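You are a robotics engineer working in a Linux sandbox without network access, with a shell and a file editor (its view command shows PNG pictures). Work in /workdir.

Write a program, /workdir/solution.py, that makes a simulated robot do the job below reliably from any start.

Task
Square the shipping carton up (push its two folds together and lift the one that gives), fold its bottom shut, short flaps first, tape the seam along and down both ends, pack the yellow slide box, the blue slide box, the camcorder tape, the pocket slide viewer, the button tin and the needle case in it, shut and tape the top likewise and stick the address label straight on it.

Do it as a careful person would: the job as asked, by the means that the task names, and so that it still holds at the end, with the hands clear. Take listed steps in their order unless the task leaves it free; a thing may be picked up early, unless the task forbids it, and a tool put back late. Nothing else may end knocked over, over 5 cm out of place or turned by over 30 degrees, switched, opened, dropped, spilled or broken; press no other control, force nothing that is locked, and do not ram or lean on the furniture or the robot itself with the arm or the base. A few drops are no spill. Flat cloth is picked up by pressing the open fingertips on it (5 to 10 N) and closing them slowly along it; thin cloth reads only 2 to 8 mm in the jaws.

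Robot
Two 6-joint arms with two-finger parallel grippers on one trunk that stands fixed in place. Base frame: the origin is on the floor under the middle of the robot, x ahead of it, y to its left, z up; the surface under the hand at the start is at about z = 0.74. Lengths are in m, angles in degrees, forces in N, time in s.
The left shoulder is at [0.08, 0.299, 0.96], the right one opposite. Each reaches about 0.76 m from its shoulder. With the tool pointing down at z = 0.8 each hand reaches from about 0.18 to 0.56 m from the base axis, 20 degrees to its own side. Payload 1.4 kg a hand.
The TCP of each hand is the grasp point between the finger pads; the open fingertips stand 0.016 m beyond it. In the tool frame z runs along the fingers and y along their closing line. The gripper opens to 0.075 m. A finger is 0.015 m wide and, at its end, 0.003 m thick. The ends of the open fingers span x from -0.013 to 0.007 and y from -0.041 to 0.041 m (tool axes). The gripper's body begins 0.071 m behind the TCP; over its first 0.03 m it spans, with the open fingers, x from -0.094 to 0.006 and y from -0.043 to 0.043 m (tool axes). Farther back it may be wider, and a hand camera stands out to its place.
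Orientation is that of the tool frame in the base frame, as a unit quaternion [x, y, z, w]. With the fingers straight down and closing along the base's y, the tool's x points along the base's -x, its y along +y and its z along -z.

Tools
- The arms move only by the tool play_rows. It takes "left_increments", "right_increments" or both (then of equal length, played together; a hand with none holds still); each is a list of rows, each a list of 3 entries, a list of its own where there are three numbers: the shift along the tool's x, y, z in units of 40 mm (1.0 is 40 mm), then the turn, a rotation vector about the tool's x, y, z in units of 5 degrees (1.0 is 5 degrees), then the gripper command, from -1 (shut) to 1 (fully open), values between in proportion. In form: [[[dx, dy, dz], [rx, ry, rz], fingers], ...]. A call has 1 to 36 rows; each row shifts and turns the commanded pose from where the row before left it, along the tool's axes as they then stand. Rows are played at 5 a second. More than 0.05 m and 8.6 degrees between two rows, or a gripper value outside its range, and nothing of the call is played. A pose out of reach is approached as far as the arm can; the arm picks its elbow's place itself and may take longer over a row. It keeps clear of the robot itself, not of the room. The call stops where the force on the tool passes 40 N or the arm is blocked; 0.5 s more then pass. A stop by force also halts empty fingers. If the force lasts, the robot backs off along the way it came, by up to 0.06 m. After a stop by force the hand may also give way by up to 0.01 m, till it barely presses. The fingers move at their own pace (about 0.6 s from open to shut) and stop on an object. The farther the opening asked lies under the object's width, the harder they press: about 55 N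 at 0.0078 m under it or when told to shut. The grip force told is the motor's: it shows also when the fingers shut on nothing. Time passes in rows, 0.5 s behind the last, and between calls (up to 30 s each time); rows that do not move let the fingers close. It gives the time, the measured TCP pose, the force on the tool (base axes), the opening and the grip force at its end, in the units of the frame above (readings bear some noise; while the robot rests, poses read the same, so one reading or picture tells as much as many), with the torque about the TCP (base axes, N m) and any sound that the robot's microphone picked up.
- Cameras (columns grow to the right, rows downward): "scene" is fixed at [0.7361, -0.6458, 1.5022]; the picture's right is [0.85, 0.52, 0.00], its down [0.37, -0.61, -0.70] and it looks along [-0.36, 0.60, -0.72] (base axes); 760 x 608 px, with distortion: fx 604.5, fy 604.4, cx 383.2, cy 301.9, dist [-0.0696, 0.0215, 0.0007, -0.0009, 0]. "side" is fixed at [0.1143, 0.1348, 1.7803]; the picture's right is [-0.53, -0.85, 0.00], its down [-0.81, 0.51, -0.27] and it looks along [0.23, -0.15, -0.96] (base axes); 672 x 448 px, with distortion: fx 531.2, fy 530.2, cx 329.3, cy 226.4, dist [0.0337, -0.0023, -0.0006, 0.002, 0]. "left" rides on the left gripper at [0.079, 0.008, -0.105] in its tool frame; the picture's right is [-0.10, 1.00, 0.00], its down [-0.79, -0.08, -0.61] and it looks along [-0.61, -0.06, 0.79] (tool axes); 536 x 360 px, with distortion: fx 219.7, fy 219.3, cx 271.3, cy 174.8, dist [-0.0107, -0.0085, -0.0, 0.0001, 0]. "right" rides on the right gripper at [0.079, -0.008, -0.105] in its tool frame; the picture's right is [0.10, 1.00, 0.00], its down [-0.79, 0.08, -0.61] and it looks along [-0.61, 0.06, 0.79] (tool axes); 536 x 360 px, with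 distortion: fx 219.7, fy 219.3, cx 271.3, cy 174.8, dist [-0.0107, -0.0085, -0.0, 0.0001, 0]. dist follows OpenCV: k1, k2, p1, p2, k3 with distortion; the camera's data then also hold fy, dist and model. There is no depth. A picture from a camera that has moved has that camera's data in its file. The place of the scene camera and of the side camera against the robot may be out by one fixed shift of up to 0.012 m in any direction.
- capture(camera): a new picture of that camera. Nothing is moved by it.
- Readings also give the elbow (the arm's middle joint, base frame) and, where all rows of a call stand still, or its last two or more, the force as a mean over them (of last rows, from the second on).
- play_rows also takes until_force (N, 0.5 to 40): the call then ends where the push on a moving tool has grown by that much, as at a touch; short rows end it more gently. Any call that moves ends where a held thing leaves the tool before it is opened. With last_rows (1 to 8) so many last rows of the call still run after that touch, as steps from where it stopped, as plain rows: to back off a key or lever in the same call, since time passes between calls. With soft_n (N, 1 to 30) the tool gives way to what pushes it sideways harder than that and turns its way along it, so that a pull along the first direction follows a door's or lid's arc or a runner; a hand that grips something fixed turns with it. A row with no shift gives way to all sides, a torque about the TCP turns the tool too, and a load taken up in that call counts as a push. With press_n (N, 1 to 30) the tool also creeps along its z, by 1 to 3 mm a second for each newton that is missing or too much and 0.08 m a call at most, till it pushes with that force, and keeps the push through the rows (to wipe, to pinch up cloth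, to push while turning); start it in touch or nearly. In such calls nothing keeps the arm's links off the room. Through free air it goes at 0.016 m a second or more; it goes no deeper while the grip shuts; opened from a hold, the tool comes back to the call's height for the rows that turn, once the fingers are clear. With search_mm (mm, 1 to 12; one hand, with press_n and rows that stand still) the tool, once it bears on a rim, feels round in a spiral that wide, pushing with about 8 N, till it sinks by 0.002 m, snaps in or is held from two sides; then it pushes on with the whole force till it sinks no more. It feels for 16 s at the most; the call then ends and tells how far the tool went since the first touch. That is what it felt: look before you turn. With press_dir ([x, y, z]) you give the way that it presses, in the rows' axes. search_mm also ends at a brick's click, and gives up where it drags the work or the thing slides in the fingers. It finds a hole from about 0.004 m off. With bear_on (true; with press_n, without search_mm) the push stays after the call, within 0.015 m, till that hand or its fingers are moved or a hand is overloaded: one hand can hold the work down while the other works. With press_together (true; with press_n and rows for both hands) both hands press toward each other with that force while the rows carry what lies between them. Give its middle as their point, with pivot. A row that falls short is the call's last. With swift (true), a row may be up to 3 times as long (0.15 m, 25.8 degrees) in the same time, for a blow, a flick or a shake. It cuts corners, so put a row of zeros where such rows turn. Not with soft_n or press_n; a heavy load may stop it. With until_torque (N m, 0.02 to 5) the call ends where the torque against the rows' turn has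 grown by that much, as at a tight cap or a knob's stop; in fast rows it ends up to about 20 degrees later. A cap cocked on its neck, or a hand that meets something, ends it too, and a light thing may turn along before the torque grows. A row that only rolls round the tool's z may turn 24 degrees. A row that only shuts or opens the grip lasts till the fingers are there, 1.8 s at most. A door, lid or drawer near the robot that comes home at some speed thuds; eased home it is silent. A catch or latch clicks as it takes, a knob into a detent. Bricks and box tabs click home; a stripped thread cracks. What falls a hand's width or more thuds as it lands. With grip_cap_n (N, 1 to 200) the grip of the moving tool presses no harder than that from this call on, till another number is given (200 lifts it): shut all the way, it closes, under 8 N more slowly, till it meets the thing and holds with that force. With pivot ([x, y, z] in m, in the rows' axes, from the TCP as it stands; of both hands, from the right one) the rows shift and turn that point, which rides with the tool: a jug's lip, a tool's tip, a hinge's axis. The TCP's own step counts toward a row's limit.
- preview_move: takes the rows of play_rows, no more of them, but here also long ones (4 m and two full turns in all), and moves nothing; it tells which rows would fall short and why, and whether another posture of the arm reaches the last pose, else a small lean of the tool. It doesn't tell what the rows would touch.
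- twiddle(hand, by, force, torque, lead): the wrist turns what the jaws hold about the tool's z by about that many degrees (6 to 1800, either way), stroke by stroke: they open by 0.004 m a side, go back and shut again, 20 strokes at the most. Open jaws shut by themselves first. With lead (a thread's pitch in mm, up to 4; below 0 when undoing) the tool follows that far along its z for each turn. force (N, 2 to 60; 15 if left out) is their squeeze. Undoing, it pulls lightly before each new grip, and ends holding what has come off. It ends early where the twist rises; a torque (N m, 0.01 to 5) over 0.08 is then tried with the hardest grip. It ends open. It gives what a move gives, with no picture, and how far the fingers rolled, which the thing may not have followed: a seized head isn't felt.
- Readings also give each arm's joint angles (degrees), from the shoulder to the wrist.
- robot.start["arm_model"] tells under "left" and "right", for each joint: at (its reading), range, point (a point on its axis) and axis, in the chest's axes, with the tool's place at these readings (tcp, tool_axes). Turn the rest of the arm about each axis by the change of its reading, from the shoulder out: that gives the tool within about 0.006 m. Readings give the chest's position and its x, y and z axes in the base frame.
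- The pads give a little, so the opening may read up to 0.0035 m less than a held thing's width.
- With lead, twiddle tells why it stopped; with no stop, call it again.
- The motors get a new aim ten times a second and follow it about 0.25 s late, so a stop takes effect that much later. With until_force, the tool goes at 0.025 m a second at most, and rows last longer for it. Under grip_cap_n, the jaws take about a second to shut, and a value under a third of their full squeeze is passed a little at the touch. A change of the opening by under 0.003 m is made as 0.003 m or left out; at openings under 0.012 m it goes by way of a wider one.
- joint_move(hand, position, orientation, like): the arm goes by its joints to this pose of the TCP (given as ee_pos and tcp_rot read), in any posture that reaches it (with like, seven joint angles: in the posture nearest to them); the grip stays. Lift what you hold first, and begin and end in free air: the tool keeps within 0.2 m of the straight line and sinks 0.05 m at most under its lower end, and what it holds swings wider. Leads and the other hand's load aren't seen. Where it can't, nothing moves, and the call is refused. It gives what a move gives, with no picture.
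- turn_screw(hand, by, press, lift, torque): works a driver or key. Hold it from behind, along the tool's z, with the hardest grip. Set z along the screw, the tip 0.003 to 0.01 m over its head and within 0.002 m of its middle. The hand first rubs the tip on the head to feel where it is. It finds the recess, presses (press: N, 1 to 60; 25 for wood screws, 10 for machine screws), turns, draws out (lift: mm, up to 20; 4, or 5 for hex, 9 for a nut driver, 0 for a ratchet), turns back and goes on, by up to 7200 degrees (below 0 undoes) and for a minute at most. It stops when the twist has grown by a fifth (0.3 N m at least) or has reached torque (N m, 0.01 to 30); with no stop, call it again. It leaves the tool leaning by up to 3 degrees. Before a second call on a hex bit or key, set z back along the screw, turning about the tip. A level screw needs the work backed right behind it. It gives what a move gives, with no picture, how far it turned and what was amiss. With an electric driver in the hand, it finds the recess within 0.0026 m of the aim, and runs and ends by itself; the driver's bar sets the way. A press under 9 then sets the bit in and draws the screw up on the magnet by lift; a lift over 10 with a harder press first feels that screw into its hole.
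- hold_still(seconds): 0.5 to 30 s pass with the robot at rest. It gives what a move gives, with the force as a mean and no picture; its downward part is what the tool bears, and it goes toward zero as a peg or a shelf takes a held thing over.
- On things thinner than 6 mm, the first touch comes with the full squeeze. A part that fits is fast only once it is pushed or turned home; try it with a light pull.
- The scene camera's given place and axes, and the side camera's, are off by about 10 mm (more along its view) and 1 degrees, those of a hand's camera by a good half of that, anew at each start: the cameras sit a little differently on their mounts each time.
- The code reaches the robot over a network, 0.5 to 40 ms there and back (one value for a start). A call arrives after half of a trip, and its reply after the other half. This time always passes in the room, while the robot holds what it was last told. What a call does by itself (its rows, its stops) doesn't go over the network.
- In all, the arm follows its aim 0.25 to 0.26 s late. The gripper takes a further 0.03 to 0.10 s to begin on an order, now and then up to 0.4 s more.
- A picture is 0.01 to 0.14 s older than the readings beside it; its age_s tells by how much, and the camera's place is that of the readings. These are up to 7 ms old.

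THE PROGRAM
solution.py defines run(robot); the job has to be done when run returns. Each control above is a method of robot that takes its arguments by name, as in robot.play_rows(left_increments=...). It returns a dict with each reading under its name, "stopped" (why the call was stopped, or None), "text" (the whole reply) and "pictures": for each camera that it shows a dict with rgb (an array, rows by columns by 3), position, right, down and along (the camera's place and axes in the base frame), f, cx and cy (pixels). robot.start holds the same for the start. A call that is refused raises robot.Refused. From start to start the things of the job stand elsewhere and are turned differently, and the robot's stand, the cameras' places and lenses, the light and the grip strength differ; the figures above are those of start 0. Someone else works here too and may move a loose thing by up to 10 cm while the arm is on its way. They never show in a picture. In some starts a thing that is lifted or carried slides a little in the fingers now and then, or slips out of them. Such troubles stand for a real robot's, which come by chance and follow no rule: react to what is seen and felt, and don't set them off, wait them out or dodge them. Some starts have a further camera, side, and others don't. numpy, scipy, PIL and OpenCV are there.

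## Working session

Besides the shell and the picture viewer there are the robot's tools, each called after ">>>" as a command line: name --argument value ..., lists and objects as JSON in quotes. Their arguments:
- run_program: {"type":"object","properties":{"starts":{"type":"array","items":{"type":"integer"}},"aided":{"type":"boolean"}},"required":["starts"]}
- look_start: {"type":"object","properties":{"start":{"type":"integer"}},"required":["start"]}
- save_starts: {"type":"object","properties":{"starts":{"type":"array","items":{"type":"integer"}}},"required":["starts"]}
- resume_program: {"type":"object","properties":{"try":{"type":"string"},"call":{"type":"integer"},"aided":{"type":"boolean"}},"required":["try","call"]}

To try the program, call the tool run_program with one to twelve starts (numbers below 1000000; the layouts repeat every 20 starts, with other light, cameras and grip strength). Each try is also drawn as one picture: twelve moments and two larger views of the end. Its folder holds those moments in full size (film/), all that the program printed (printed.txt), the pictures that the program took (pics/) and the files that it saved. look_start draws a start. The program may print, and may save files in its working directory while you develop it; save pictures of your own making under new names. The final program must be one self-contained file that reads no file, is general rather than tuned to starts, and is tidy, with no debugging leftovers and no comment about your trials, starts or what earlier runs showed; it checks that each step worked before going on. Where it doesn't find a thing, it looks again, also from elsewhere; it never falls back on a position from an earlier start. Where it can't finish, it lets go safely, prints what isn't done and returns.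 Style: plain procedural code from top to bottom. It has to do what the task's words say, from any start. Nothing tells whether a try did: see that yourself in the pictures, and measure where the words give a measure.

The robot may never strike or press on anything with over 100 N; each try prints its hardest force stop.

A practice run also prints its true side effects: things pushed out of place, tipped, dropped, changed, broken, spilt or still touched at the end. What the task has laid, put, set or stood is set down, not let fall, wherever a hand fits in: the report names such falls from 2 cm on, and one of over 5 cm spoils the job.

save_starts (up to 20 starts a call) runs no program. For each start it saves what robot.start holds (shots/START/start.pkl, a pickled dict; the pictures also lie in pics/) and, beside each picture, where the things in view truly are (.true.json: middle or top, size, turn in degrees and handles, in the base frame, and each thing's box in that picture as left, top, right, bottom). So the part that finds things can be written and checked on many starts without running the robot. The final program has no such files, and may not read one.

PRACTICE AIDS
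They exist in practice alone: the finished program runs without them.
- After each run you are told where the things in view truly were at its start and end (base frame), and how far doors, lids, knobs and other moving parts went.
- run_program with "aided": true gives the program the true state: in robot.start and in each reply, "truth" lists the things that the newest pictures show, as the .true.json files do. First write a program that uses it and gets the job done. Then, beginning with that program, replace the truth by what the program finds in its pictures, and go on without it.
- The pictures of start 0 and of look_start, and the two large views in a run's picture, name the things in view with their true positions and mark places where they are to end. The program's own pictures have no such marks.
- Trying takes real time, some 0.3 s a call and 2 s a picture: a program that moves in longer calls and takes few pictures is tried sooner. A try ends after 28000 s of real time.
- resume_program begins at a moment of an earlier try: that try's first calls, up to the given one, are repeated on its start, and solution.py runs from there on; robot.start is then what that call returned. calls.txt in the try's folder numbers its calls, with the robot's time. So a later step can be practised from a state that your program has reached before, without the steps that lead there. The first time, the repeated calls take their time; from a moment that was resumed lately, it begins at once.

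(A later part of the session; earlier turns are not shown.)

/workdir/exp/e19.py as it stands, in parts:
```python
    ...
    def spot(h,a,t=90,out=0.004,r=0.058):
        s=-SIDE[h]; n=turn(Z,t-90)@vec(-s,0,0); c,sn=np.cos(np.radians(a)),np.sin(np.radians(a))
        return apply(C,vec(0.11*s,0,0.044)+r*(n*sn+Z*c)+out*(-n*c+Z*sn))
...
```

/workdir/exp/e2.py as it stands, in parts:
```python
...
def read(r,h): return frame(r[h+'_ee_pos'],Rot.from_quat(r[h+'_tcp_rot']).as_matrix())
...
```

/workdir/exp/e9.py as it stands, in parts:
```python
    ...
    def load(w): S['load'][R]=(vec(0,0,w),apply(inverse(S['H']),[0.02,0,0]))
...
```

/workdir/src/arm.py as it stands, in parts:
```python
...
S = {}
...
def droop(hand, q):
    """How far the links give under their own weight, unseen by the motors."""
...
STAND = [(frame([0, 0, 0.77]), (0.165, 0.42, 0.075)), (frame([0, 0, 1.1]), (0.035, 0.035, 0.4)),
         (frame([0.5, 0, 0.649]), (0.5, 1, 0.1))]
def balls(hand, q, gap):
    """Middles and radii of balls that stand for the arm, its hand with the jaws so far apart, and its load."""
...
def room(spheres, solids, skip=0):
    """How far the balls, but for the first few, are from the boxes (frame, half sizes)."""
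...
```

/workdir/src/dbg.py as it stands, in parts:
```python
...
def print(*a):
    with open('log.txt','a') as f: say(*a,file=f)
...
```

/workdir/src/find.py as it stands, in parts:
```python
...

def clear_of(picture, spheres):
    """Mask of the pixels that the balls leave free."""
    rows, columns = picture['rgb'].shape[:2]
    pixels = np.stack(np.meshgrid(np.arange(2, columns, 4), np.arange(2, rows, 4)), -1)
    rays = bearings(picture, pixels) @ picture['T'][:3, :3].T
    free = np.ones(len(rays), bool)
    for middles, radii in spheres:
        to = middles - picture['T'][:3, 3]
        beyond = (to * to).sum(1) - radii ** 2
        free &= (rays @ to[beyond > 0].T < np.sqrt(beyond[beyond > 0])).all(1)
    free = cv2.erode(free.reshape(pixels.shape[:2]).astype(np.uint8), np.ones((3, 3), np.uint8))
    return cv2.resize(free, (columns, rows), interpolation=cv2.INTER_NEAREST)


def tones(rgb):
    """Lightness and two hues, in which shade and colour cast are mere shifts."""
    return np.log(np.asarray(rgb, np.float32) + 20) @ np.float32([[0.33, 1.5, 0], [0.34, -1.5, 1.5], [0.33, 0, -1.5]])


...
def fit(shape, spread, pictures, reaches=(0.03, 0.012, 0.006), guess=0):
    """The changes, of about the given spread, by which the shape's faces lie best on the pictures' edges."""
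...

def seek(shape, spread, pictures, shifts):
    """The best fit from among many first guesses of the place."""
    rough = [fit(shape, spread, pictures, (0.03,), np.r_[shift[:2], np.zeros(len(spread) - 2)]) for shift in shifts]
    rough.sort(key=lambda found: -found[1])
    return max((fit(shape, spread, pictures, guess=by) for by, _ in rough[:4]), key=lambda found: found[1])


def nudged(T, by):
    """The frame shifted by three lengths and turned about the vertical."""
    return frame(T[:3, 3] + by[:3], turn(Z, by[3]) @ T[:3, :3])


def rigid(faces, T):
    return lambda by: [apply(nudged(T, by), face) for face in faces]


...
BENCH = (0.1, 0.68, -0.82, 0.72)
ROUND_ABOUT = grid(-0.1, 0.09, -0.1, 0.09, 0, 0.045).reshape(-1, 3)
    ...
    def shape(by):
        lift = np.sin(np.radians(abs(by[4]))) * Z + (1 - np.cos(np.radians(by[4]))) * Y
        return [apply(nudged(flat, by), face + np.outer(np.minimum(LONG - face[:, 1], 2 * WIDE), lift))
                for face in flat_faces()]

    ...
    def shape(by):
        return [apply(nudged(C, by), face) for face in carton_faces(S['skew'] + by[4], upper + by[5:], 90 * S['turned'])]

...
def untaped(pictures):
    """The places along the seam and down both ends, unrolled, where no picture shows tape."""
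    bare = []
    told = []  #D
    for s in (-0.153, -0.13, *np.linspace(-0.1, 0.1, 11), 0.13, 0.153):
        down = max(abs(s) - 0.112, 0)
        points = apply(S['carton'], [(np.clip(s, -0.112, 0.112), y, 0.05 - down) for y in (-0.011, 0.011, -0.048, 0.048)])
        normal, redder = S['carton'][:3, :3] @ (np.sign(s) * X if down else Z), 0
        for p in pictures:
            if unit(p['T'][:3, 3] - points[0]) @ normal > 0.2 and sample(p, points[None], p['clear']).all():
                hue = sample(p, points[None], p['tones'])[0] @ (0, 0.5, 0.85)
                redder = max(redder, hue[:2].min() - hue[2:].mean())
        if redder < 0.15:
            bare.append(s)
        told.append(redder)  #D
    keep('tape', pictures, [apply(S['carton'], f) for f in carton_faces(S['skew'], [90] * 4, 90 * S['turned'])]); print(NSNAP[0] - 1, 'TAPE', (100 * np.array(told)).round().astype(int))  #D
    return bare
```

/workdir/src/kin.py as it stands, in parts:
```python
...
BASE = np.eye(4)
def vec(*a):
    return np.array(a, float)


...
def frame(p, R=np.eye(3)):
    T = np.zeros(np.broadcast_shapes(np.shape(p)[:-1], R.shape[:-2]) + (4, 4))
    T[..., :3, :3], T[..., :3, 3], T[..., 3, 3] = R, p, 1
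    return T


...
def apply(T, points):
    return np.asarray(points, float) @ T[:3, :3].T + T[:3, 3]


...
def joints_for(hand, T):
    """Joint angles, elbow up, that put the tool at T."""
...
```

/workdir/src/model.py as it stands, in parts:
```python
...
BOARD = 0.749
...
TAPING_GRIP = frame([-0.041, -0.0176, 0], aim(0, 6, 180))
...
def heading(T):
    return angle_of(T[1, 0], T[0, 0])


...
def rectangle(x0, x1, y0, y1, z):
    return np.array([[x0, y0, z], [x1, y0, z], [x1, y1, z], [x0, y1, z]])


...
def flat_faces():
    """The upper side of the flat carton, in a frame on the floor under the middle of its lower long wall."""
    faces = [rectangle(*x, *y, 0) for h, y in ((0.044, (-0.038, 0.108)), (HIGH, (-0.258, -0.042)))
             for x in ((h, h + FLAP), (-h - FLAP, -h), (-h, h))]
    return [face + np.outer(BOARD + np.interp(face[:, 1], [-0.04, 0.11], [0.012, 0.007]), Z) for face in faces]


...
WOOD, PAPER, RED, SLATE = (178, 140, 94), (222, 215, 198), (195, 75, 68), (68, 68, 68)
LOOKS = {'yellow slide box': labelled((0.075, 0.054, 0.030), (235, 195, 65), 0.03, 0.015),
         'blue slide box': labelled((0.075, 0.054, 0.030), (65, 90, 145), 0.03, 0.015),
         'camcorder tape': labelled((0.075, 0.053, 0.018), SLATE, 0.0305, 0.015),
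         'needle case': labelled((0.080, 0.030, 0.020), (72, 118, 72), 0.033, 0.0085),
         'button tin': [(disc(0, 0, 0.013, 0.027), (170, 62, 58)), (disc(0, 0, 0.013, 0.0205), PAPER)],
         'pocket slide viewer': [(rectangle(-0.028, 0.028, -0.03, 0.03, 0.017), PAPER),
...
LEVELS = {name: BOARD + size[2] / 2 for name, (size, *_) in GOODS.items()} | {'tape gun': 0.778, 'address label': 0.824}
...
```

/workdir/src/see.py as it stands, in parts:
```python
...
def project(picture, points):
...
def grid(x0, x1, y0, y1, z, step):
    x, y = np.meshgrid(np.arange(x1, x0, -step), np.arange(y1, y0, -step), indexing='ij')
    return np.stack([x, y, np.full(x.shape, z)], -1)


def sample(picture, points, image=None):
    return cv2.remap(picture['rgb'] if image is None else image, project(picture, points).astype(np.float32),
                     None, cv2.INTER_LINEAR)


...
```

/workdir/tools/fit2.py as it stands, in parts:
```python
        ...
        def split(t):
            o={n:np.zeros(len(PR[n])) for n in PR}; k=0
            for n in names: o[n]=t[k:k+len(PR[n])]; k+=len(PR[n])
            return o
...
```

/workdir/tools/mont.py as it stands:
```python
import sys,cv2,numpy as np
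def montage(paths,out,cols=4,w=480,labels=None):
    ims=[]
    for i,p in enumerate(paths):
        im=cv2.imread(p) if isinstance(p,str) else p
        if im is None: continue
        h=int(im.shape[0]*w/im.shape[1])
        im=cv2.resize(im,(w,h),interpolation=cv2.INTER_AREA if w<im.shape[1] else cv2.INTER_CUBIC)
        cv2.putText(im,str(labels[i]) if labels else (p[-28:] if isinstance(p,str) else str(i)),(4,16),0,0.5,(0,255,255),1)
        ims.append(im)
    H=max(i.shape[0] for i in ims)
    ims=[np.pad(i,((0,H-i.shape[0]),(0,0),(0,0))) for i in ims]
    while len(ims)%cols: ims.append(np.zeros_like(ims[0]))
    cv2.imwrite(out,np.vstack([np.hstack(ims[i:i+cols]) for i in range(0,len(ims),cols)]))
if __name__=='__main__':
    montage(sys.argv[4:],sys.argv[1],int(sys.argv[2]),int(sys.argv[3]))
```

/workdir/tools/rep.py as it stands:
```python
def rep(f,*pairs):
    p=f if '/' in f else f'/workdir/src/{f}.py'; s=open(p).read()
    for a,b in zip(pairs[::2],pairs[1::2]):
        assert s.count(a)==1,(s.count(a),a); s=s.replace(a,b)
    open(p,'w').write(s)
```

```bash
cd /workdir && cat tools/lib.py; grep -h "flat by" runs/069*/log.txt | cut -c1-110; grep -h -E "^rise" runs/069*/log.txt | cut -c1-60; grep -h -o " s0\.[0-9]*" runs/069_start10/log.txt | tr -d '\n'; cat > /tmp/f1.py <<'E'
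exec(open('/workdir/tools/lib.py').read())
import glob
ims=[]
for s in (4,8,10,13,17,0):
    f=sorted(glob.glob(f'runs/069_start{s}/snap_*_flat.pkl'))[0]
    d=pickle.load(open(f,'rb')); p=d[0][0]
    ims.append(sample(p,grid(0.12,0.6,-0.7,0.65,0.755,0.002)))
cv2.imwrite('v/m.png',np.vstack([np.hstack(ims[i:i+2]) for i in (0,2,4)])[...,::-1])
E
python3 /tmp/f1.py
```

```text
import sys,pickle,glob,os,json
sys.path.insert(0,'/workdir/tools')
from mont import montage
for _p in ['kin','arm','see','model','find','job']:
    if os.path.exists(f'/workdir/src/{_p}.py'): exec(compile(open(f'/workdir/src/{_p}.py').read(),_p+'.py','exec'))
np.set_printoptions(precision=3,suppress=True,linewidth=200)
def rd(r): return (glob.glob(f'/workdir/runs/{r}')+glob.glob(f'/workdir/runs/{r}*'))[0]
def snaps(r,pat='*'): return [pickle.load(open(f,'rb')) for f in sorted(glob.glob(f'{rd(r)}/snap_{pat}.pkl'))]
def plan(p,x0,x1,y0,y1,z,step,tick=0.02,T=np.eye(4)):
    im=sample(p,apply(T,grid(x0,x1,y0,y1,z,step)))[...,::-1].copy()
    for x in np.arange(np.ceil(x0/tick)*tick,x1,tick):
        cv2.putText(im,'%d'%round(x*1000),(0,int((x1-x)/step)+4),0,0.4,(255,0,0),1)
        for y in np.arange(np.ceil(y0/tick)*tick,y1,tick):
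            cv2.circle(im,(int(round((y1-y)/step)),int(round((x1-x)/step))),1,(255,255,0),-1)
    for y in np.arange(np.ceil(y0/tick)*tick,y1,tick): cv2.putText(im,'%d'%round(y*1000),(int((y1-y)/step)-12,10),0,0.4,(255,0,0),1)
    return im
def survey_of(r):
    st,n=pickle.load(open(rd(r)+'/ck_cal.pkl','rb')); S.update(st); S.setdefault('things',{})
    pics=pickle.load(open(rd(r)+'/survey.pkl','rb'))
    if isinstance(pics,tuple):
        pics=pics[0]; S['mount'].update(S['fixed'])
        for p in pics: p['joints']={h:p['q'] if h==p['name'] else joints_for(h,PARK[h]) for h in HANDS}; p['gaps']=dict.fromkeys(HANDS,0.075)
    return pics
def tri(obs):
    H=np.zeros((3,3)); g=np.zeros(3)
    for p,uv in obs:
        r=p['T'][:3,:3]@bearings(p,uv)[0]; A=np.eye(3)-np.outer(r,r); H+=A; g+=A@p['T'][:3,3]
    return np.linalg.solve(H,g)
def cloud(pics):
    F=[features(p,S['free'].get(p['name'],np.full(p['rgb'].shape[:2],255,np.uint8))) for p in pics]; out=[]
    for i in range(len(pics)):
        for j in range(i):
            A,B=pics[i]['T'],pics[j]['T']; a,b=matches(F[i],F[j],A,B)
            if len(a)==0: continue
            ra,rb=a@A[:3,:3].T,b@B[:3,:3].T; d=B[:3,3]-A[:3,3]; c=(ra*rb).sum(1)
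            s=(ra@d-c*(rb@d))/(1-c*c); t=(c*(ra@d)-rb@d)/(1-c*c); P=A[:3,3]+ra*s[:,None]; Q=B[:3,3]+rb*t[:,None]
            k=(c<0.96)&(np.linalg.norm(P-Q,axis=1)<0.002); out.append(np.c_[(P+Q)[k]/2,np.tile([i,j],(k.sum(),1))])
    return np.vstack(out)
def truth_of(i):
    T={}
    for f in glob.glob(f'/workdir/shots/{i}/pics/*.true.json'):
        d=json.load(open(f))
        for t in (d if isinstance(d,list) else d['things']): T[t['name']]=t
    return T
S.setdefault('carried',{})
def ready(p,P=None,w=None):
    p['tones']=tones(p['rgb'])
    if P is None: P={h:(p['T']@inverse(S['mount'][h]) if p['name']==h else PARK[h]) for h in HANDS}
    p['clear']=clear_of(p,[balls(h,joints_for(h,P[h]),0.075 if w is None else w[h+'_width']) for h in HANDS]); return p
def drawn(p,faces,w=520,zoom=True):
    f,s=ticks(faces); V=np.vstack(faces); a,b=f@V,s@V; m=(a+b)/2
    seen=(sample(p,m[None],p['clear'])[0]>0)&~hidden(faces,p['T'][:3,3],m)
    u=project(p,m); H,W=p['rgb'].shape[:2]; ok=(u>0).all(1)&(u<[W,H]).all(1)
    lo,hi=(u[ok].min(0)-15,u[ok].max(0)+15) if ok.any() and zoom else (np.zeros(2),vec(W,H))
    k=min(w/(hi-lo)[0],w*.75/(hi-lo)[1])*(-1 if p['name'] in HANDS else 1); c=(lo+hi)/2
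    im=cv2.warpAffine(p['rgb'][...,::-1],np.array([[k,0,w/2-k*c[0]],[0,k,w*3/8-k*c[1]]]),(w,w*3//4),flags=cv2.INTER_CUBIC)
    for q in u[seen]: cv2.circle(im,tuple(np.round((q-c)*k+[w/2,w*3/8]).astype(int).tolist()),1,(255,255,0),-1)
    return im
7 flat by [ 1. -0. -1.] [0. 1.] s0.43 [0.31, 0.005, 0.751] bw=178 lw=2 rw=2
10 flat by [-10.  -1.  -1.] [ 3.  18.3] s0.39 [0.301, 0.002, 0.751] bw=159 lw=20 rtf=1 rw=20
5 flat by [ 0. -2.  0.] [0.6 0.1] s0.46 None bw=178 lw=2 rw=2
8 flat by [-5. -1. -1.] [ 1.8 18.3] s0.42 [0.302, 0.082, 0.751] btf=-1 bw=160 lw=19 rtf=1 rw=19
5 flat by [-0.  1. -1.] [-0.4  0.4] s0.46 [0.306, 0.021, 0.751] bw=178 lw=2 rw=2
8 flat by [-7. -1.  0.] [ 2.3 18.1] s0.45 [0.299, 0.019, 0.751] lw=20 rtf=1 rw=20
1 flat by [-0.  1. -1.] [-0.1  0.5] s0.48 [0.306, 0.115, 0.751] bw=178 lw=2 rw=2
4 flat by [-6.  2. -0.] [ 0.6 17.1] s0.37 [0.301, 0.118, 0.751] btf=-1 ltf=1 lw=19 rtf=1 rw=19
3 flat by [-3. -0. -4.] [-0.2  2.2] s0.43 None bw=178 lw=2 rw=2
6 flat by [-6. -2. -0.] [ 2.1 18.8] s0.38 [0.304, 0.153, 0.751] btf=-1 bw=160 lw=19 rtf=1 rw=19
1 flat by [ 1. -1. -0.] [-0.2  0.7] s0.42 [0.314, -0.102, 0.751] bw=178 lw=2 rw=2
4 flat by [-7.  1.  0.] [ 2.  18.2] s0.38 [0.309, -0.102, 0.751] lw=19 rtf=1 rw=19
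rise 0.0014 [ 0.113 -0.01   0.753] {'left': np.float64(0.751
rise 0.0015 [ 0.115 -0.009  0.751] {'left': np.float64(0.749
rise 0.0015 [ 0.116 -0.008  0.75 ] {'left': np.float64(0.748
rise 0.0015 [ 0.117 -0.009  0.753] {'left': np.float64(0.751
rise 0.0022 [ 0.115 -0.01   0.75 ] {'left': np.float64(0.747
rise 0.0014 [ 0.112 -0.012  0.752] {'left': np.float64(0.750
 s0.46 s0.42 s0.58 s0.48 s0.58 s0.56 s0.59 s0.60 s0.52 s0.57 s0.62 s0.57 s0.58 s0.57 s0.55 s0.47 s0.49 s0.53 s0.60 s0.64 s0.61 s0.59 s0.67 s0.61 s0.57 s0.60 s0.59 s0.63 s0.62 s0.62 s0.58 s0.67 s0.56 s0.67 s0.60 s0.65 s0.49 s0.49 s0.54 s0.54
```

View /workdir/v/m.png

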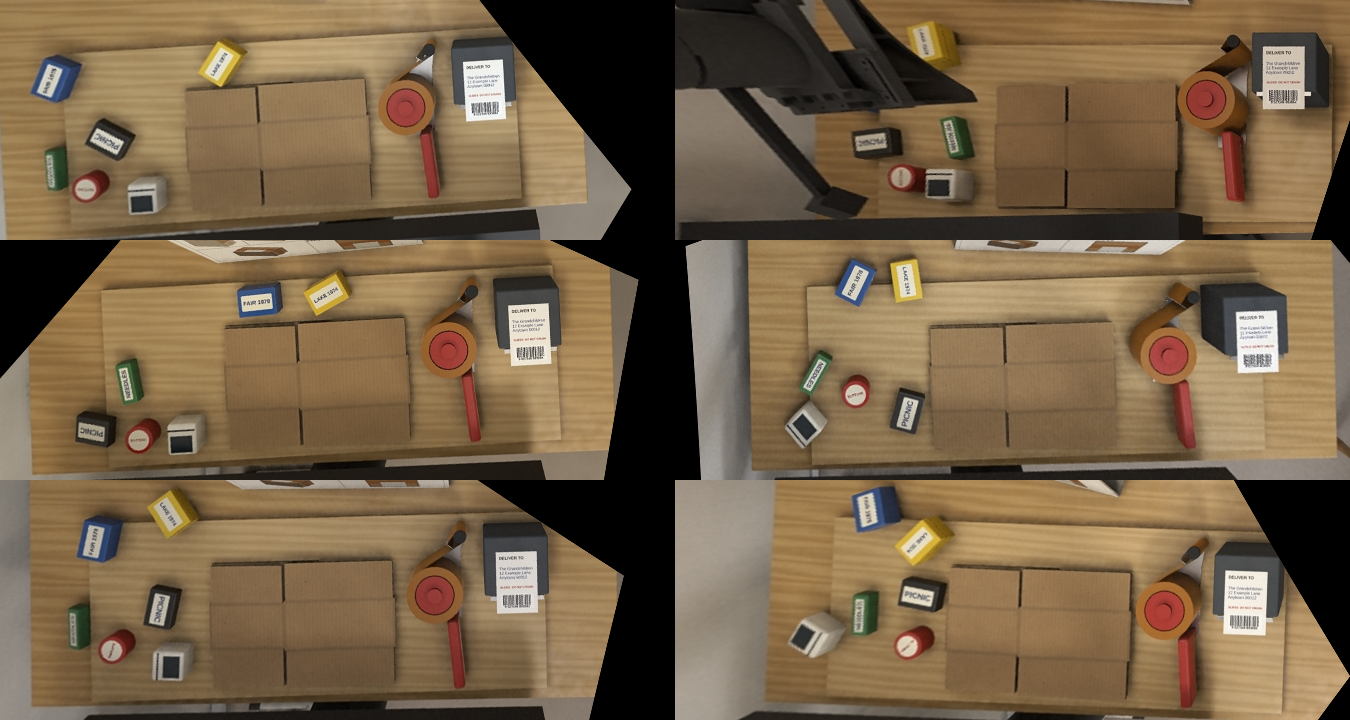

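```bash
cd /workdir && sed -n '314,325p' runs/069_start4/calls.txt | tr '\n' ';'; sed -n '2160,2176p' runs/069_start4/calls.txt | tr '\n' ';'; echo; sed -n '110,125p' runs/069_start4/log.txt | sed 's/.*can: //' | cut -c1-12,50-100 | tr '\n' ';'; cat > /tmp/f2.py <<'E'
exec(open('/workdir/tools/lib.py').read())
for s in (4,8,10,13,17,0):
    st,n=pickle.load(open(f'runs/069_start{s}/ck_folded.pkl','rb')); S.update(st); BASE[:]=st['base']
    G=S['things']['tape gun']; T=G@TAPING_GRIP; q=joints_for('right',T)
    for nm,qq in (('true',q),('motor',q-S['offset']['right']-droop('right',q))):
        B=balls('right',qq,0.056); g=[room((B[0][i:i+1],B[1][i:i+1]),STAND[:1]) for i in range(len(B[1]))]
        print(s,nm,np.argmin(g),B[0][np.argmin(g)],round(min(g)*1000),end=' | ')
    print(S['offset']['right'].round(1),S['offset']['left'].round(1))
E
python3 /tmp/f2.py
```

```text
314 358.5 s play_rows;315 359.2 s play_rows;316 360.0 s play_rows;317 360.7 s play_rows;318 361.8 s play_rows;319 364.1 s play_rows;320 364.1 s capture;321 367.8 s play_rows;322 367.8 s capture;323 367.8 s capture;324 369.5 s play_rows;325 370.2 s play_rows;2160 1685.0 s play_rows;2161 1685.7 s play_rows;2162 1686.4 s play_rows;2163 1687.5 s play_rows;2164 1688.6 s play_rows;2165 1690.1 s play_rows;2166 1694.5 s play_rows;2167 1694.5 s capture;2168 1694.5 s capture;2169 1694.6 s capture;2170 1694.6 s capture;2171 1697.4 s play_rows;2172 1698.1 s play_rows;2173 1698.8 s play_rows;2174 1699.5 s play_rows;2175 1700.3 s play_rows;2176 1701.0 s play_rows;
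row 4 (row 4; short by 0.003 m and 0.0 degrees);row 1 (row 1; short by 0.019 m and 0.0 degrees);row 1 (row 1; short by 0.027 m and 0.0 degrees);row 1 (row 1; short by 0.036 m and 0.0 degrees);row 1 (row 1; short by 0.045 m and 0.0 degrees);row 1 (row 1; short by 0.025 m and 0.0 degrees);row 1 (row 1; short by 0.026 m and 0.0 degrees);row 1 (row 1; short by 0.026 m and 0.0 degrees);row 1 (row 1; short by 0.026 m and 0.0 degrees);row 1 (row 1; short by 0.026 m and 0.0 degrees);row 1 (row 1; short by 0.025 m and 0.0 degrees);row 1 (row 1; short by 0.024 m and 0.0 degrees);row 1 (row 1; short by 0.023 m and 0.0 degrees);row 1 (row 1; short by 0.048 m and 0.0 degrees);row 1 (row 1; short by 0.03 m and 0.0 degrees);row 1 (row 1; short by 0.029 m and 0.0 degrees);4 true 10 [ 0.197 -0.455  0.832] 32 | 4 motor 8 [ 0.189 -0.428  0.83 ] 11 | [ 3.4 -0.2  1.  -7.9  0.4  1.6] [2.6 0.5 0.1 1.8 2.2 1. ]
8 true 6 [ 0.209 -0.446  0.829] 36 | 8 motor 6 [ 0.21  -0.448  0.83 ] 38 | [ 1.5 -0.5 -0.4  0.2 -0.8 -3.1] [ 1.5 -0.2 -0.4  2.9 -1.1 -1.2]
10 true 6 [ 0.213 -0.419  0.829] 33 | 10 motor 6 [ 0.199 -0.416  0.837] 19 | [ 2.2  0.4 -0.2 -4.3 -0.8  3.6] [ 2.3  0.6 -0.4  0.5 -1.   1. ]
13 true 6 [ 0.213 -0.419  0.829] 33 | 13 motor 6 [ 0.2   -0.416  0.83 ] 20 | [ 0.8 -0.2 -0.8 -2.2  2.3  0.8] [ 1.7 -0.2 -0.2  0.5 -0.6  2.6]
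17 true 6 [ 0.213 -0.419  0.829] 33 | 17 motor 8 [ 0.199 -0.436  0.823] 23 | [ 0.5 -0.9  0.3 -3.7  1.4 -2.7] [ 0.9 -0.7  0.1 -1.   0.3  2.2]
0 true 6 [ 0.213 -0.419  0.829] 33 | 0 motor 6 [ 0.225 -0.423  0.826] 45 | [-2.9  0.4 -0.8  4.6  1.9  1.8] [-1.9 -0.7 -0.  -1.4  0.2  0.2]
```

```bash
cd /workdir && for s in 4 8 10 13 17 0; do echo -n "$s: "; grep -E "left the tool|CHECK|thud" runs/069_start$s/log.txt | awk '/CHECK/{c=$2; next}{printf "%s@%s(%s) ",$1,$2,c}'; echo; done; grep -h "left the tool" runs/069_start10/log.txt | head -2; cat > /tmp/f3.py <<'E'
exec(open('/workdir/tools/lib.py').read())
import glob,time
LOOKS['flat']=[(rectangle(-0.122,0.122,-0.258,0.108,0.007),(152,112,72))]; LEVELS['flat']=BOARD
for s in (4,8,10,13,17,0):
    st,n=pickle.load(open(f'runs/069_start{s}/ck_cal.pkl','rb')); S.update(st); BASE[:]=st['base']; S['solids']={}
    f=sorted(glob.glob(f'runs/069_start{s}/snap_*_flat.pkl'))
    for k in (0,1):
        d=pickle.load(open(f[k],'rb')); P=d[0]
        for p in P: p['tones']=cv2.GaussianBlur(tones(p['rgb']),(0,0),0.7)
        pts=apply(S['flat'],grid(-0.11,0.11,-0.24,0.1,0.757,0.01))
        c=[np.median(sample(p,pts,p['tones'])[sample(p,pts,p['clear'])>0],0)-S['wood'][p['name']] for p in P]
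        t=time.time(); T,sc=spot('flat',P,BENCH); print(s,k,np.round(c,2).tolist(),(T-S['flat'])[:2,3],round(heading(T)),round(sc,2),round(time.time()-t,1))
print(tones((152,112,72))-tones(WOOD))
E
python3 /tmp/f3.py
```

```text
4: STOP@2166(folded) 
8: STOP@137(tube) 
10: STOP@182(tube) STOP@456(lying) 
13: 
17: 
0: STOP@218(tube) 
  STOP 182 stopped in row 4 (left hand): the held thing left the tool; the commanded pose is now the measured one
  STOP 456 stopped in row 6 (left hand): the held thing left the tool; the commanded pose is now the measured one
4 0 [[-0.029999999329447746, 0.029999999329447746, 0.0]] [-0.014 -0.01 ] 0 0.51 0.8
4 1 [[-0.11999999731779099, 0.029999999329447746, -0.009999999776482582], [-0.03999999910593033, 0.0, -0.009999999776482582], [-0.009999999776482582, 0.009999999776482582, -0.009999999776482582]] [0.109 0.11 ] -70 0.54 0.8
8 0 [[-0.05000000074505806, 0.009999999776482582, -0.009999999776482582]] [-0.007 -0.011] 0 0.45 0.8
8 1 [[-0.07000000029802322, 0.009999999776482582, -0.009999999776482582], [-0.029999999329447746, 0.029999999329447746, -0.009999999776482582], [-0.07999999821186066, 0.019999999552965164, -0.019999999552965164]] [ 0.008 -0.02 ] 0 0.55 0.8
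10 0 [[-0.009999999776482582, 0.029999999329447746, 0.0]] [-0.019 -0.014] 0 0.53 0.8
10 1 [[-0.07000000029802322, 0.029999999329447746, -0.0], [-0.019999999552965164, 0.009999999776482582, -0.009999999776482582], [-0.05999999865889549, 0.029999999329447746, -0.009999999776482582]] [-0.013  0.022] 0 0.53 0.8
13 0 [[-0.029999999329447746, 0.029999999329447746, 0.0]] [-0.031 -0.005] 0 0.57 0.8
13 1 [[-0.09000000357627869, 0.029999999329447746, -0.0], [-0.05999999865889549, 0.009999999776482582, -0.009999999776482582], [0.009999999776482582, 0.019999999552965164, -0.009999999776482582]] [-0.028 -0.032] 0 0.59 0.8
17 0 [[-0.009999999776482582, 0.03999999910593033, 0.0]] [-0.025 -0.009] 0 0.53 0.8
17 1 [[-0.09000000357627869, 0.029999999329447746, -0.009999999776482582], [-0.05000000074505806, 0.009999999776482582, -0.009999999776482582], [0.09000000357627869, 0.019999999552965164, 0.0]] [-0.034  0.033] 110 0.43 0.9
0 0 [[-0.019999999552965164, 0.029999999329447746, -0.009999999776482582]] [-0.038 -0.011] 0 0.54 0.8
0 1 [[-0.12999999523162842, 0.029999999329447746, -0.009999999776482582], [-0.09000000357627869, 0.009999999776482582, -0.009999999776482582], [-0.03999999910593033, 0.009999999776482582, -0.009999999776482582]] [ 0.004 -0.026] 0 0.46 0.9
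[-0.183  0.077  0.033]
```

```bash
cd /workdir && cat > /tmp/f4.py <<'E'
exec(open('/workdir/tools/lib.py').read())
import glob,time
rng=np.random.default_rng(1)
def load(f):
    d=pickle.load(open(f,'rb')); P=d[0]
    for p in P: p['tones']=cv2.GaussianBlur(tones(p['rgb']),(0,0),0.7)
    return d,P
for s in (4,8,10,13,17,0):
    st,n=pickle.load(open(f'runs/069_start{s}/ck_cal.pkl','rb')); S.update(st); BASE[:]=st['base']; S['solids']={}
    f=sorted(glob.glob(f'runs/069_start{s}/snap_*_flat.pkl'))
    for k in (0,1):
        d,P=load(f[k]); sh=rigid(flat_faces(),S['flat']); sp=(0.012,0.012,0.002,3)
        t=time.time(); tr=fit(sh,sp,P)[1]; t=time.time()-t
        out=[fit(sh,sp,P,guess=np.r_[rng.uniform(-.1,.1,2),0,0]) for _ in range(12)]
        by,su=seek(sh,sp,P,ROUND_ABOUT+[0.05,-0.06,0])
        print(s,k,'true %.2f'%tr,'false max %.2f'%max(o[1] for o in out if abs(o[0][:2]).max()>0.01),'seek',by[:2],round(su,2),'t %.2f'%t)
E
python3 /tmp/f4.py
```

```text
4 0 true 0.48 false max 0.42 seek [ 0.002 -0.004] 0.49 t 0.05
4 1 true 0.41 false max 0.43 seek [0.072 0.006] 0.43 t 0.06
8 0 true 0.43 false max 0.41 seek [-0.001 -0.003] 0.44 t 0.04
8 1 true 0.42 false max 0.42 seek [ 0.076 -0.001] 0.42 t 0.07
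10 0 true 0.42 false max 0.40 seek [0.172 0.006] 0.46 t 0.04
10 1 true 0.46 false max 0.44 seek [ 0.    -0.002] 0.46 t 0.06
13 0 true 0.42 false max 0.39 seek [0.166 0.005] 0.45 t 0.04
13 1 true 0.46 false max 0.46 seek [-0.001  0.001] 0.46 t 0.06
17 0 true 0.43 false max 0.39 seek [0.17  0.006] 0.48 t 0.04
17 1 true 0.48 false max 0.37 seek [0.075 0.003] 0.49 t 0.06
0 0 true 0.49 false max 0.40 seek [-0.001  0.001] 0.48 t 0.04
0 1 true 0.42 false max 0.44 seek [ 0.076 -0.003] 0.45 t 0.04
```

```bash
cd /workdir && cat > /tmp/f1.py <<'E'
exec(open('/workdir/tools/lib.py').read())
import glob
ims=[]
for s in (4,8,10,13,17,0):
    f=sorted(glob.glob(f'runs/069_start{s}/snap_*_flat.pkl'))[0]
    d=pickle.load(open(f,'rb')); p=d[0][0]
    t=sample(p,grid(0.12,0.6,-0.7,0.65,0.755,0.003),cv2.GaussianBlur(tones(p['rgb']),(0,0),0.7))
    t=t-np.median(t.reshape(-1,3),0)
    ims.append(np.hstack([np.clip(128+c*1200,0,255).astype(np.uint8) for c in (t[...,0]/4,t[...,1],t[...,1]-0.6*t[...,2])]))
cv2.imwrite('v/m.png',np.vstack(ims[:5]))
E
python3 /tmp/f1.py
```

```text
(no output)
```

View /workdir/v/m.png

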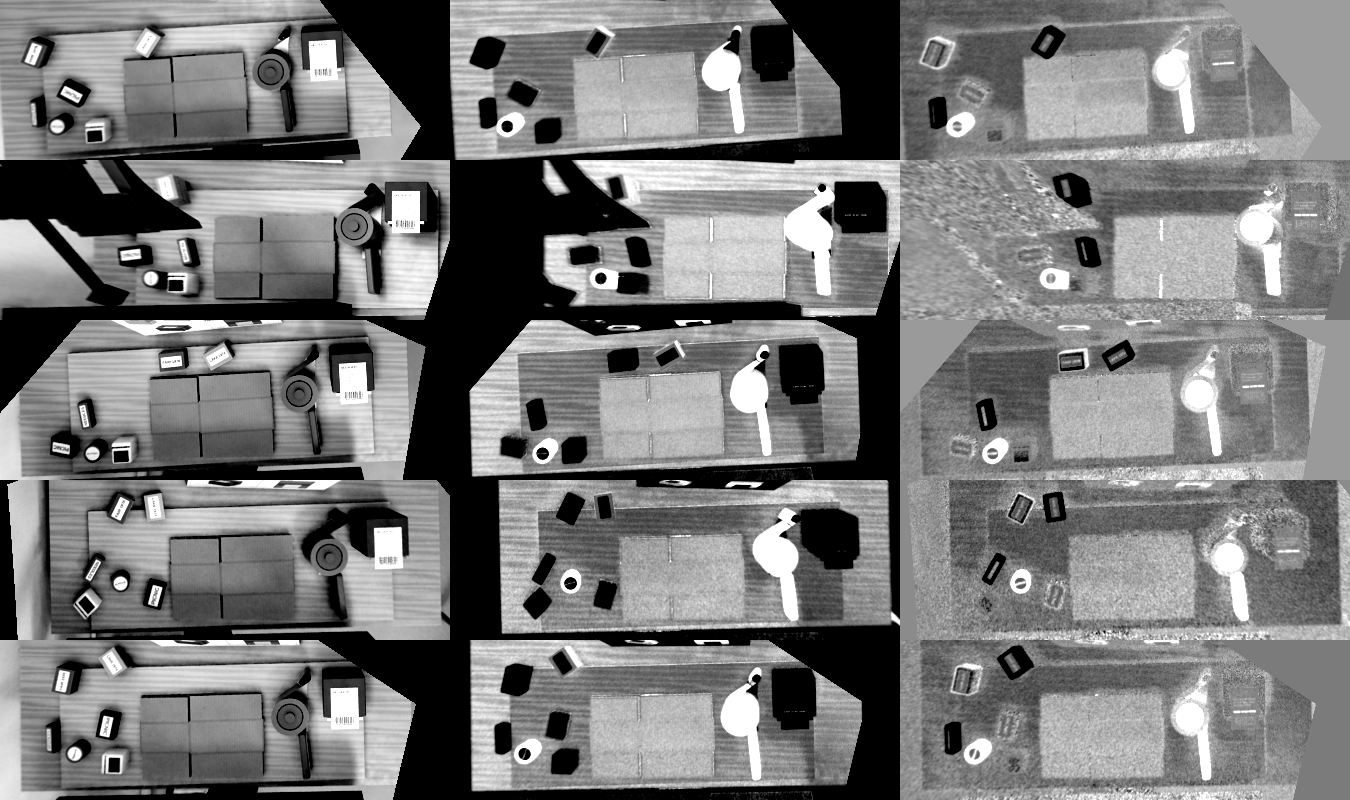

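```bash
cd /workdir && cat > /tmp/f5.py <<'E'
exec(open('/workdir/tools/lib.py').read())
import glob
def load(f):
    d=pickle.load(open(f,'rb')); P=d[0]
    for p in P: p['tones']=cv2.GaussianBlur(tones(p['rgb']),(0,0),0.7)
    return d,P
rows=[]
for s,ks in ((10,(1,4,22)),(0,(2,12)),(4,(5,))):
    f=sorted(glob.glob(f'runs/069_start{s}/snap_*_carton.pkl'))
    for k in ks:
        d,P=load(f[k]); S.update(d[5]); r=[]
        for p in (P[0],P[-1]):
            off=cv2.GaussianBlur(p['tones'],(0,0),2)-S['wood'][p['name']]
            pink=off@(0,1,-0.6); sat=off@(0,0.5,0.85)
            m=np.clip(128+pink*2000,0,255).astype(np.uint8); m=np.dstack([m]*3); m[sat<-0.25]=(0,0,90); m[sat>0.25]=(120,0,0)
            r+=[cv2.resize(p['rgb'],(300,210),interpolation=cv2.INTER_AREA),cv2.resize(m,(300,210),interpolation=cv2.INTER_AREA)]
        rows.append(np.hstack(r))
cv2.imwrite('v/m.png',np.vstack(rows)[...,::-1])
E
python3 /tmp/f5.py
```

```text
(no output)
```

View /workdir/v/m.png

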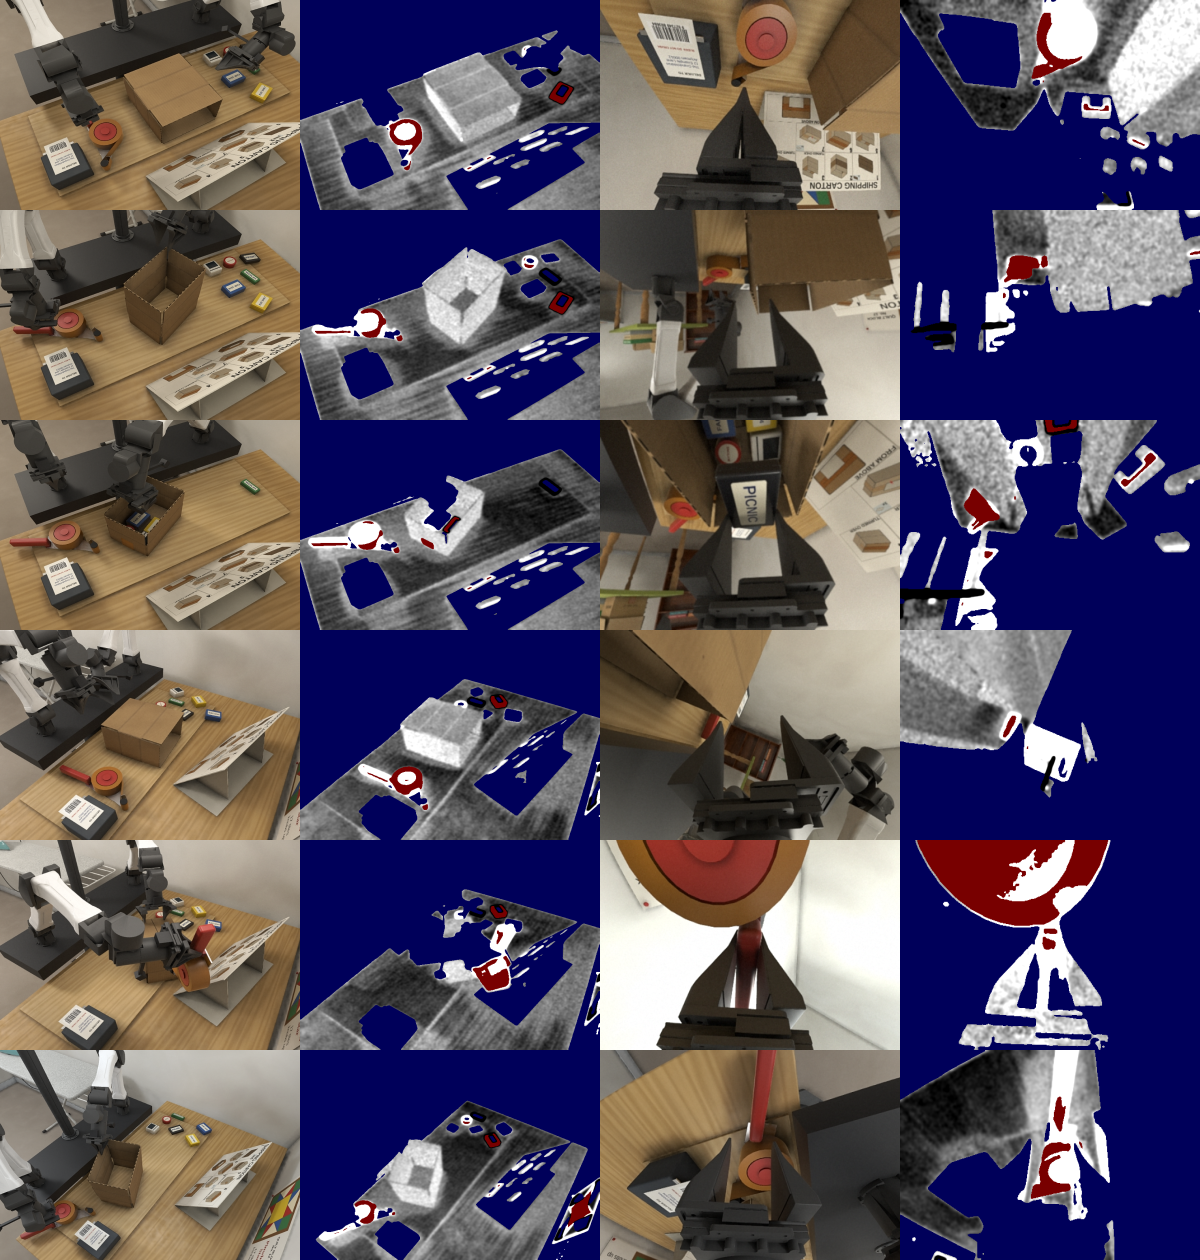

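```bash
cd /workdir && cat tools/rep.py; cp -r src /tmp/src_069; cat > /tmp/e1.py <<'E'
import sys; sys.path.insert(0,'/workdir/tools')
from rep import rep
rep('find','''def seek(shape, spread, pictures, shifts):
    """The best fit from among many first guesses of the place."""
    rough = [fit(shape, spread, pictures, (0.03,), np.r_[shift[:2], np.zeros(len(spread) - 2)]) for shift in shifts]
    rough.sort(key=lambda found: -found[1])
    return max((fit(shape, spread, pictures, guess=by) for by, _ in rough[:4]), key=lambda found: found[1])
''','''def card_in(picture):
    """Where the scene picture shows card (1) or wood (-1), at a quarter of its size; card is the pinker."""
    off = cv2.resize(picture['tones'], None, fx=0.25, fy=0.25, interpolation=cv2.INTER_AREA) - S['wood']['scene']
    pink, brown = off @ (0, 1, -0.6), abs(off @ WARM) < 0.22
    pink -= np.percentile(pink[brown], 40)
    card = np.where(brown & (pink < 0.11), np.clip((pink - 0.022) / 0.012, -1, 1), -0.15)
    return card * cv2.resize(picture['clear'], card.shape[::-1], interpolation=cv2.INTER_NEAREST)


def outline(picture, T, corners, reach=0.14):
    """The shift and turn by which the carton's corners, in the frame T, enclose most card, and how much before and after."""
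    card, best, shares = card_in(picture), np.zeros(4), []

    def enclosed(by):
        hull = cv2.convexHull(project(picture, apply(nudged(T, by), corners)).astype(np.int32) - 1)
        return card[cv2.fillConvexPoly(np.zeros(card.shape, np.uint8), hull, 1, shift=2) > 0]

    for step, far, yaws in ((0.035, reach, (-25, 0, 25)), (0.012, 0.024, (-10, 0, 10)), (0.004, 0.008, (-4, 0, 4))):
        shifts = grid(-far - 0.001, far, -far - 0.001, far, 0, step).reshape(-1, 3)
        best = max((best + [*shift, yaw] for shift in shifts for yaw in yaws), key=lambda by: enclosed(by).sum())
    return best, *(enclosed(by).sum() / (enclosed(best).size + 1) for by in (0 * best, best))
''','card, best, shares = card_in(picture), np.zeros(4), []','card, best = card_in(picture), np.zeros(4)',
'''def clear_of(''','''WARM = vec(0, 0.5, 0.85)


def clear_of(''',"@ (0, 0.5, 0.85)\n                redder","@ WARM\n                redder")
E
python3 /tmp/e1.py; cat > /tmp/f6.py <<'E'
exec(open('/workdir/tools/lib.py').read())
import glob,time
def load(f):
    d=pickle.load(open(f,'rb')); P=d[0]
    for p in P: p['tones']=cv2.GaussianBlur(tones(p['rgb']),(0,0),0.7)
    return d,P
for s in (4,8,10,13,17,0):
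    o=[]
    for f in sorted(glob.glob(f'runs/069_start{s}/snap_*_carton.pkl')+glob.glob(f'runs/069_start{s}/snap_*_flat.pkl')):
        d,P=load(f); S.update(d[5]); V=np.vstack(d[4]); T=frame(V.mean(0)); V=V-V.mean(0)
        t=time.time(); by,a,b=outline(P[0],T,V); t=time.time()-t
        o.append('%s%s(%d,%d,%d)%d/%d'%(f.split('_')[-2],f.split('_')[-1][0],by[0]*1000,by[1]*1000,by[3],a*100,b*100))
    print(s,' '.join(o),round(t,2))
E
python3 /tmp/f6.py
```

```text
def rep(f,*pairs):
    p=f if '/' in f else f'/workdir/src/{f}.py'; s=open(p).read()
    for a,b in zip(pairs[::2],pairs[1::2]):
        assert s.count(a)==1,(s.count(a),a); s=s.replace(a,b)
    open(p,'w').write(s)
4 000f(0,-4,0)87/87 003f(8,-4,0)40/41 006f(4,-4,0)30/32 009c(-46,-168,-21)-19/1 010c(47,-172,-4)-12/-2 011c(4,0,0)26/27 014c(0,0,0)71/71 015c(-4,0,4)76/77 016c(0,0,4)68/69 019c(0,-4,4)55/55 022c(0,-4,4)58/59 023c(0,0,4)61/62 026c(35,-35,6)52/59 027c(31,-35,6)53/60 032c(31,-31,4)42/49 036c(8,-12,0)71/74 040c(27,-27,4)51/56 045c(39,-27,6)54/57 047c(46,43,0)18/68 048c(12,-12,0)59/60 049c(8,-8,0)63/65 0.03
8 000f(-4,-4,0)91/93 001f(-4,-4,0)87/89 004f(-8,-4,0)86/90 007c(8,4,0)43/45 008c(4,0,0)67/67 009c(0,4,0)87/87 012c(-4,-8,0)28/28 013c(-4,-4,0)28/29 014c(-4,0,0)30/30 017c(-4,4,-4)79/79 020c(-4,-4,-4)61/61 021c(-4,0,0)56/56 024c(4,0,0)69/69 029c(4,0,4)63/63 033c(0,-4,-4)79/80 037c(8,-4,0)77/79 042c(-4,0,0)77/77 044c(4,0,0)77/78 048c(4,-8,4)71/71 053c(168,-58,-39)-58/5 0.03
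10 000f(4,-4,0)91/93 005f(4,0,0)48/48 008f(4,-4,0)50/51 011c(-4,-4,0)20/21 012c(-4,0,0)28/30 013c(-4,-4,0)70/72 016c(0,0,4)70/70 017c(0,0,4)78/79 018c(0,0,0)74/74 021c(-4,0,0)77/77 024c(0,-4,4)71/72 025c(0,0,4)74/75 028c(39,-23,10)59/62 033c(43,-27,15)49/53 037c(4,-8,0)80/81 041c(4,-4,0)77/78 046c(4,-4,0)37/38 048c(105,-35,-35)12/15 052c(4,-4,0)35/36 053c(0,-4,0)76/77 055c(0,0,0)83/83 058c(0,-4,0)60/60 062c(0,-4,0)65/65 066c(4,-8,0)64/64 070c(4,-4,0)63/64 074c(0,0,0)53/53 078c(0,-4,0)57/58 080c(0,-4,0)57/57 081c(0,-4,0)75/75 082c(4,-8,0)68/70 085c(4,-4,0)66/67 088c(8,-16,0)55/58 089c(12,-20,0)55/60 092c(16,-20,0)58/62 097c(12,-16,0)56/61 101c(8,-12,0)78/81 105c(20,-16,4)81/85 110c(4,-4,0)54/57 112c(8,-8,0)49/51 113c(0,-4,0)47/49 118c(4,-4,0)47/48 0.03
13 000f(0,0,0)97/97 005f(4,-31,0)69/70 008f(4,-20,0)64/64 011c(0,0,0)19/19 012c(0,4,0)32/34 013c(0,4,4)79/80 016c(-4,-4,4)67/67 017c(4,0,0)92/93 018c(4,0,0)89/90 021c(4,0,0)89/89 025c(4,-4,4)87/87 026c(4,0,0)88/89 029c(0,4,0)87/88 034c(8,8,-4)71/72 038c(4,8,0)82/83 042c(16,12,0)65/67 047c(12,8,-6)52/53 049c(8,8,-6)62/63 053c(51,35,35)55/62 058c(16,4,-10)54/56 060c(8,0,0)58/59 064c(4,-4,-4)58/59 0.03
17 000f(0,0,0)93/93 001f(0,-4,0)42/42 004f(4,-4,-4)38/39 007c(-4,0,0)22/23 008c(-4,-4,0)29/31 009c(-4,-4,0)63/63 012c(-4,0,0)77/77 013c(-4,4,0)83/83 014c(0,0,0)80/80 017c(0,0,0)80/80 020c(4,-4,4)74/75 021c(-4,0,4)76/77 024c(39,-31,4)64/69 029c(51,-31,14)53/59 033c(4,-4,0)85/86 037c(23,-19,4)78/82 042c(102,-55,39)39/42 044c(8,-12,0)59/63 048c(23,-23,0)60/63 053c(0,4,0)57/58 055c(4,-4,0)54/55 059c(0,-8,0)51/53 0.03
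0 000f(0,-8,0)92/94 007f(-4,-4,0)26/27 010f(-8,-8,0)20/22 013c(-4,-4,0)25/25 014c(-4,-4,0)27/28 015c(-4,-4,0)78/79 018c(-4,4,0)87/90 019c(-4,4,0)91/92 020c(-8,-4,4)86/88 023c(-4,0,0)78/78 026c(-4,0,0)62/63 027c(-8,-8,6)58/59 030c(0,-4,0)75/75 035c(0,-4,-4)67/67 039c(4,-4,0)84/84 043c(0,-8,-4)6/7 048c(-101,172,39)-11/80 050c(-58,97,29)35/73 051c(-31,84,29)43/80 052c(31,172,14)6/73 053c(-94,144,0)0/82 0.03
```

```bash
cd /workdir && cat > /tmp/f7.py <<'E'
exec(open('/workdir/tools/lib.py').read())
import glob
def load(f):
    d=pickle.load(open(f,'rb')); P=d[0]
    for p in P: p['tones']=cv2.GaussianBlur(tones(p['rgb']),(0,0),0.7)
    return d,P
r=[]
for s,k in ((4,9),(8,13),(10,48),(0,13),(0,43),(17,29)):
    d,P=load(glob.glob(f'runs/069_start{s}/snap_{k:03d}_*')[0]); S.update(d[5]); p=P[0]
    off = cv2.resize(p['tones'], None, fx=0.25, fy=0.25, interpolation=cv2.INTER_AREA) - S['wood']['scene']
    pink, brown = off @ (0, 1, -0.6), abs(off @ WARM) < 0.22
    pink-=np.percentile(pink[brown],40)
    m=np.clip(100+pink*2500,0,255).astype(np.uint8); m=np.dstack([m]*3); m[~brown]=(0,0,90); m[card_in(p)==0]=(0,70,0)
    r.append(np.hstack([cv2.resize(p['rgb'],(330,250),interpolation=cv2.INTER_AREA),cv2.resize(m,(330,250),interpolation=cv2.INTER_NEAREST)]))
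cv2.imwrite('v/m.png',np.vstack([np.hstack(r[i:i+2]) for i in (0,2,4)])[...,::-1])
E
python3 /tmp/f7.py
```

```text
(no output)
```

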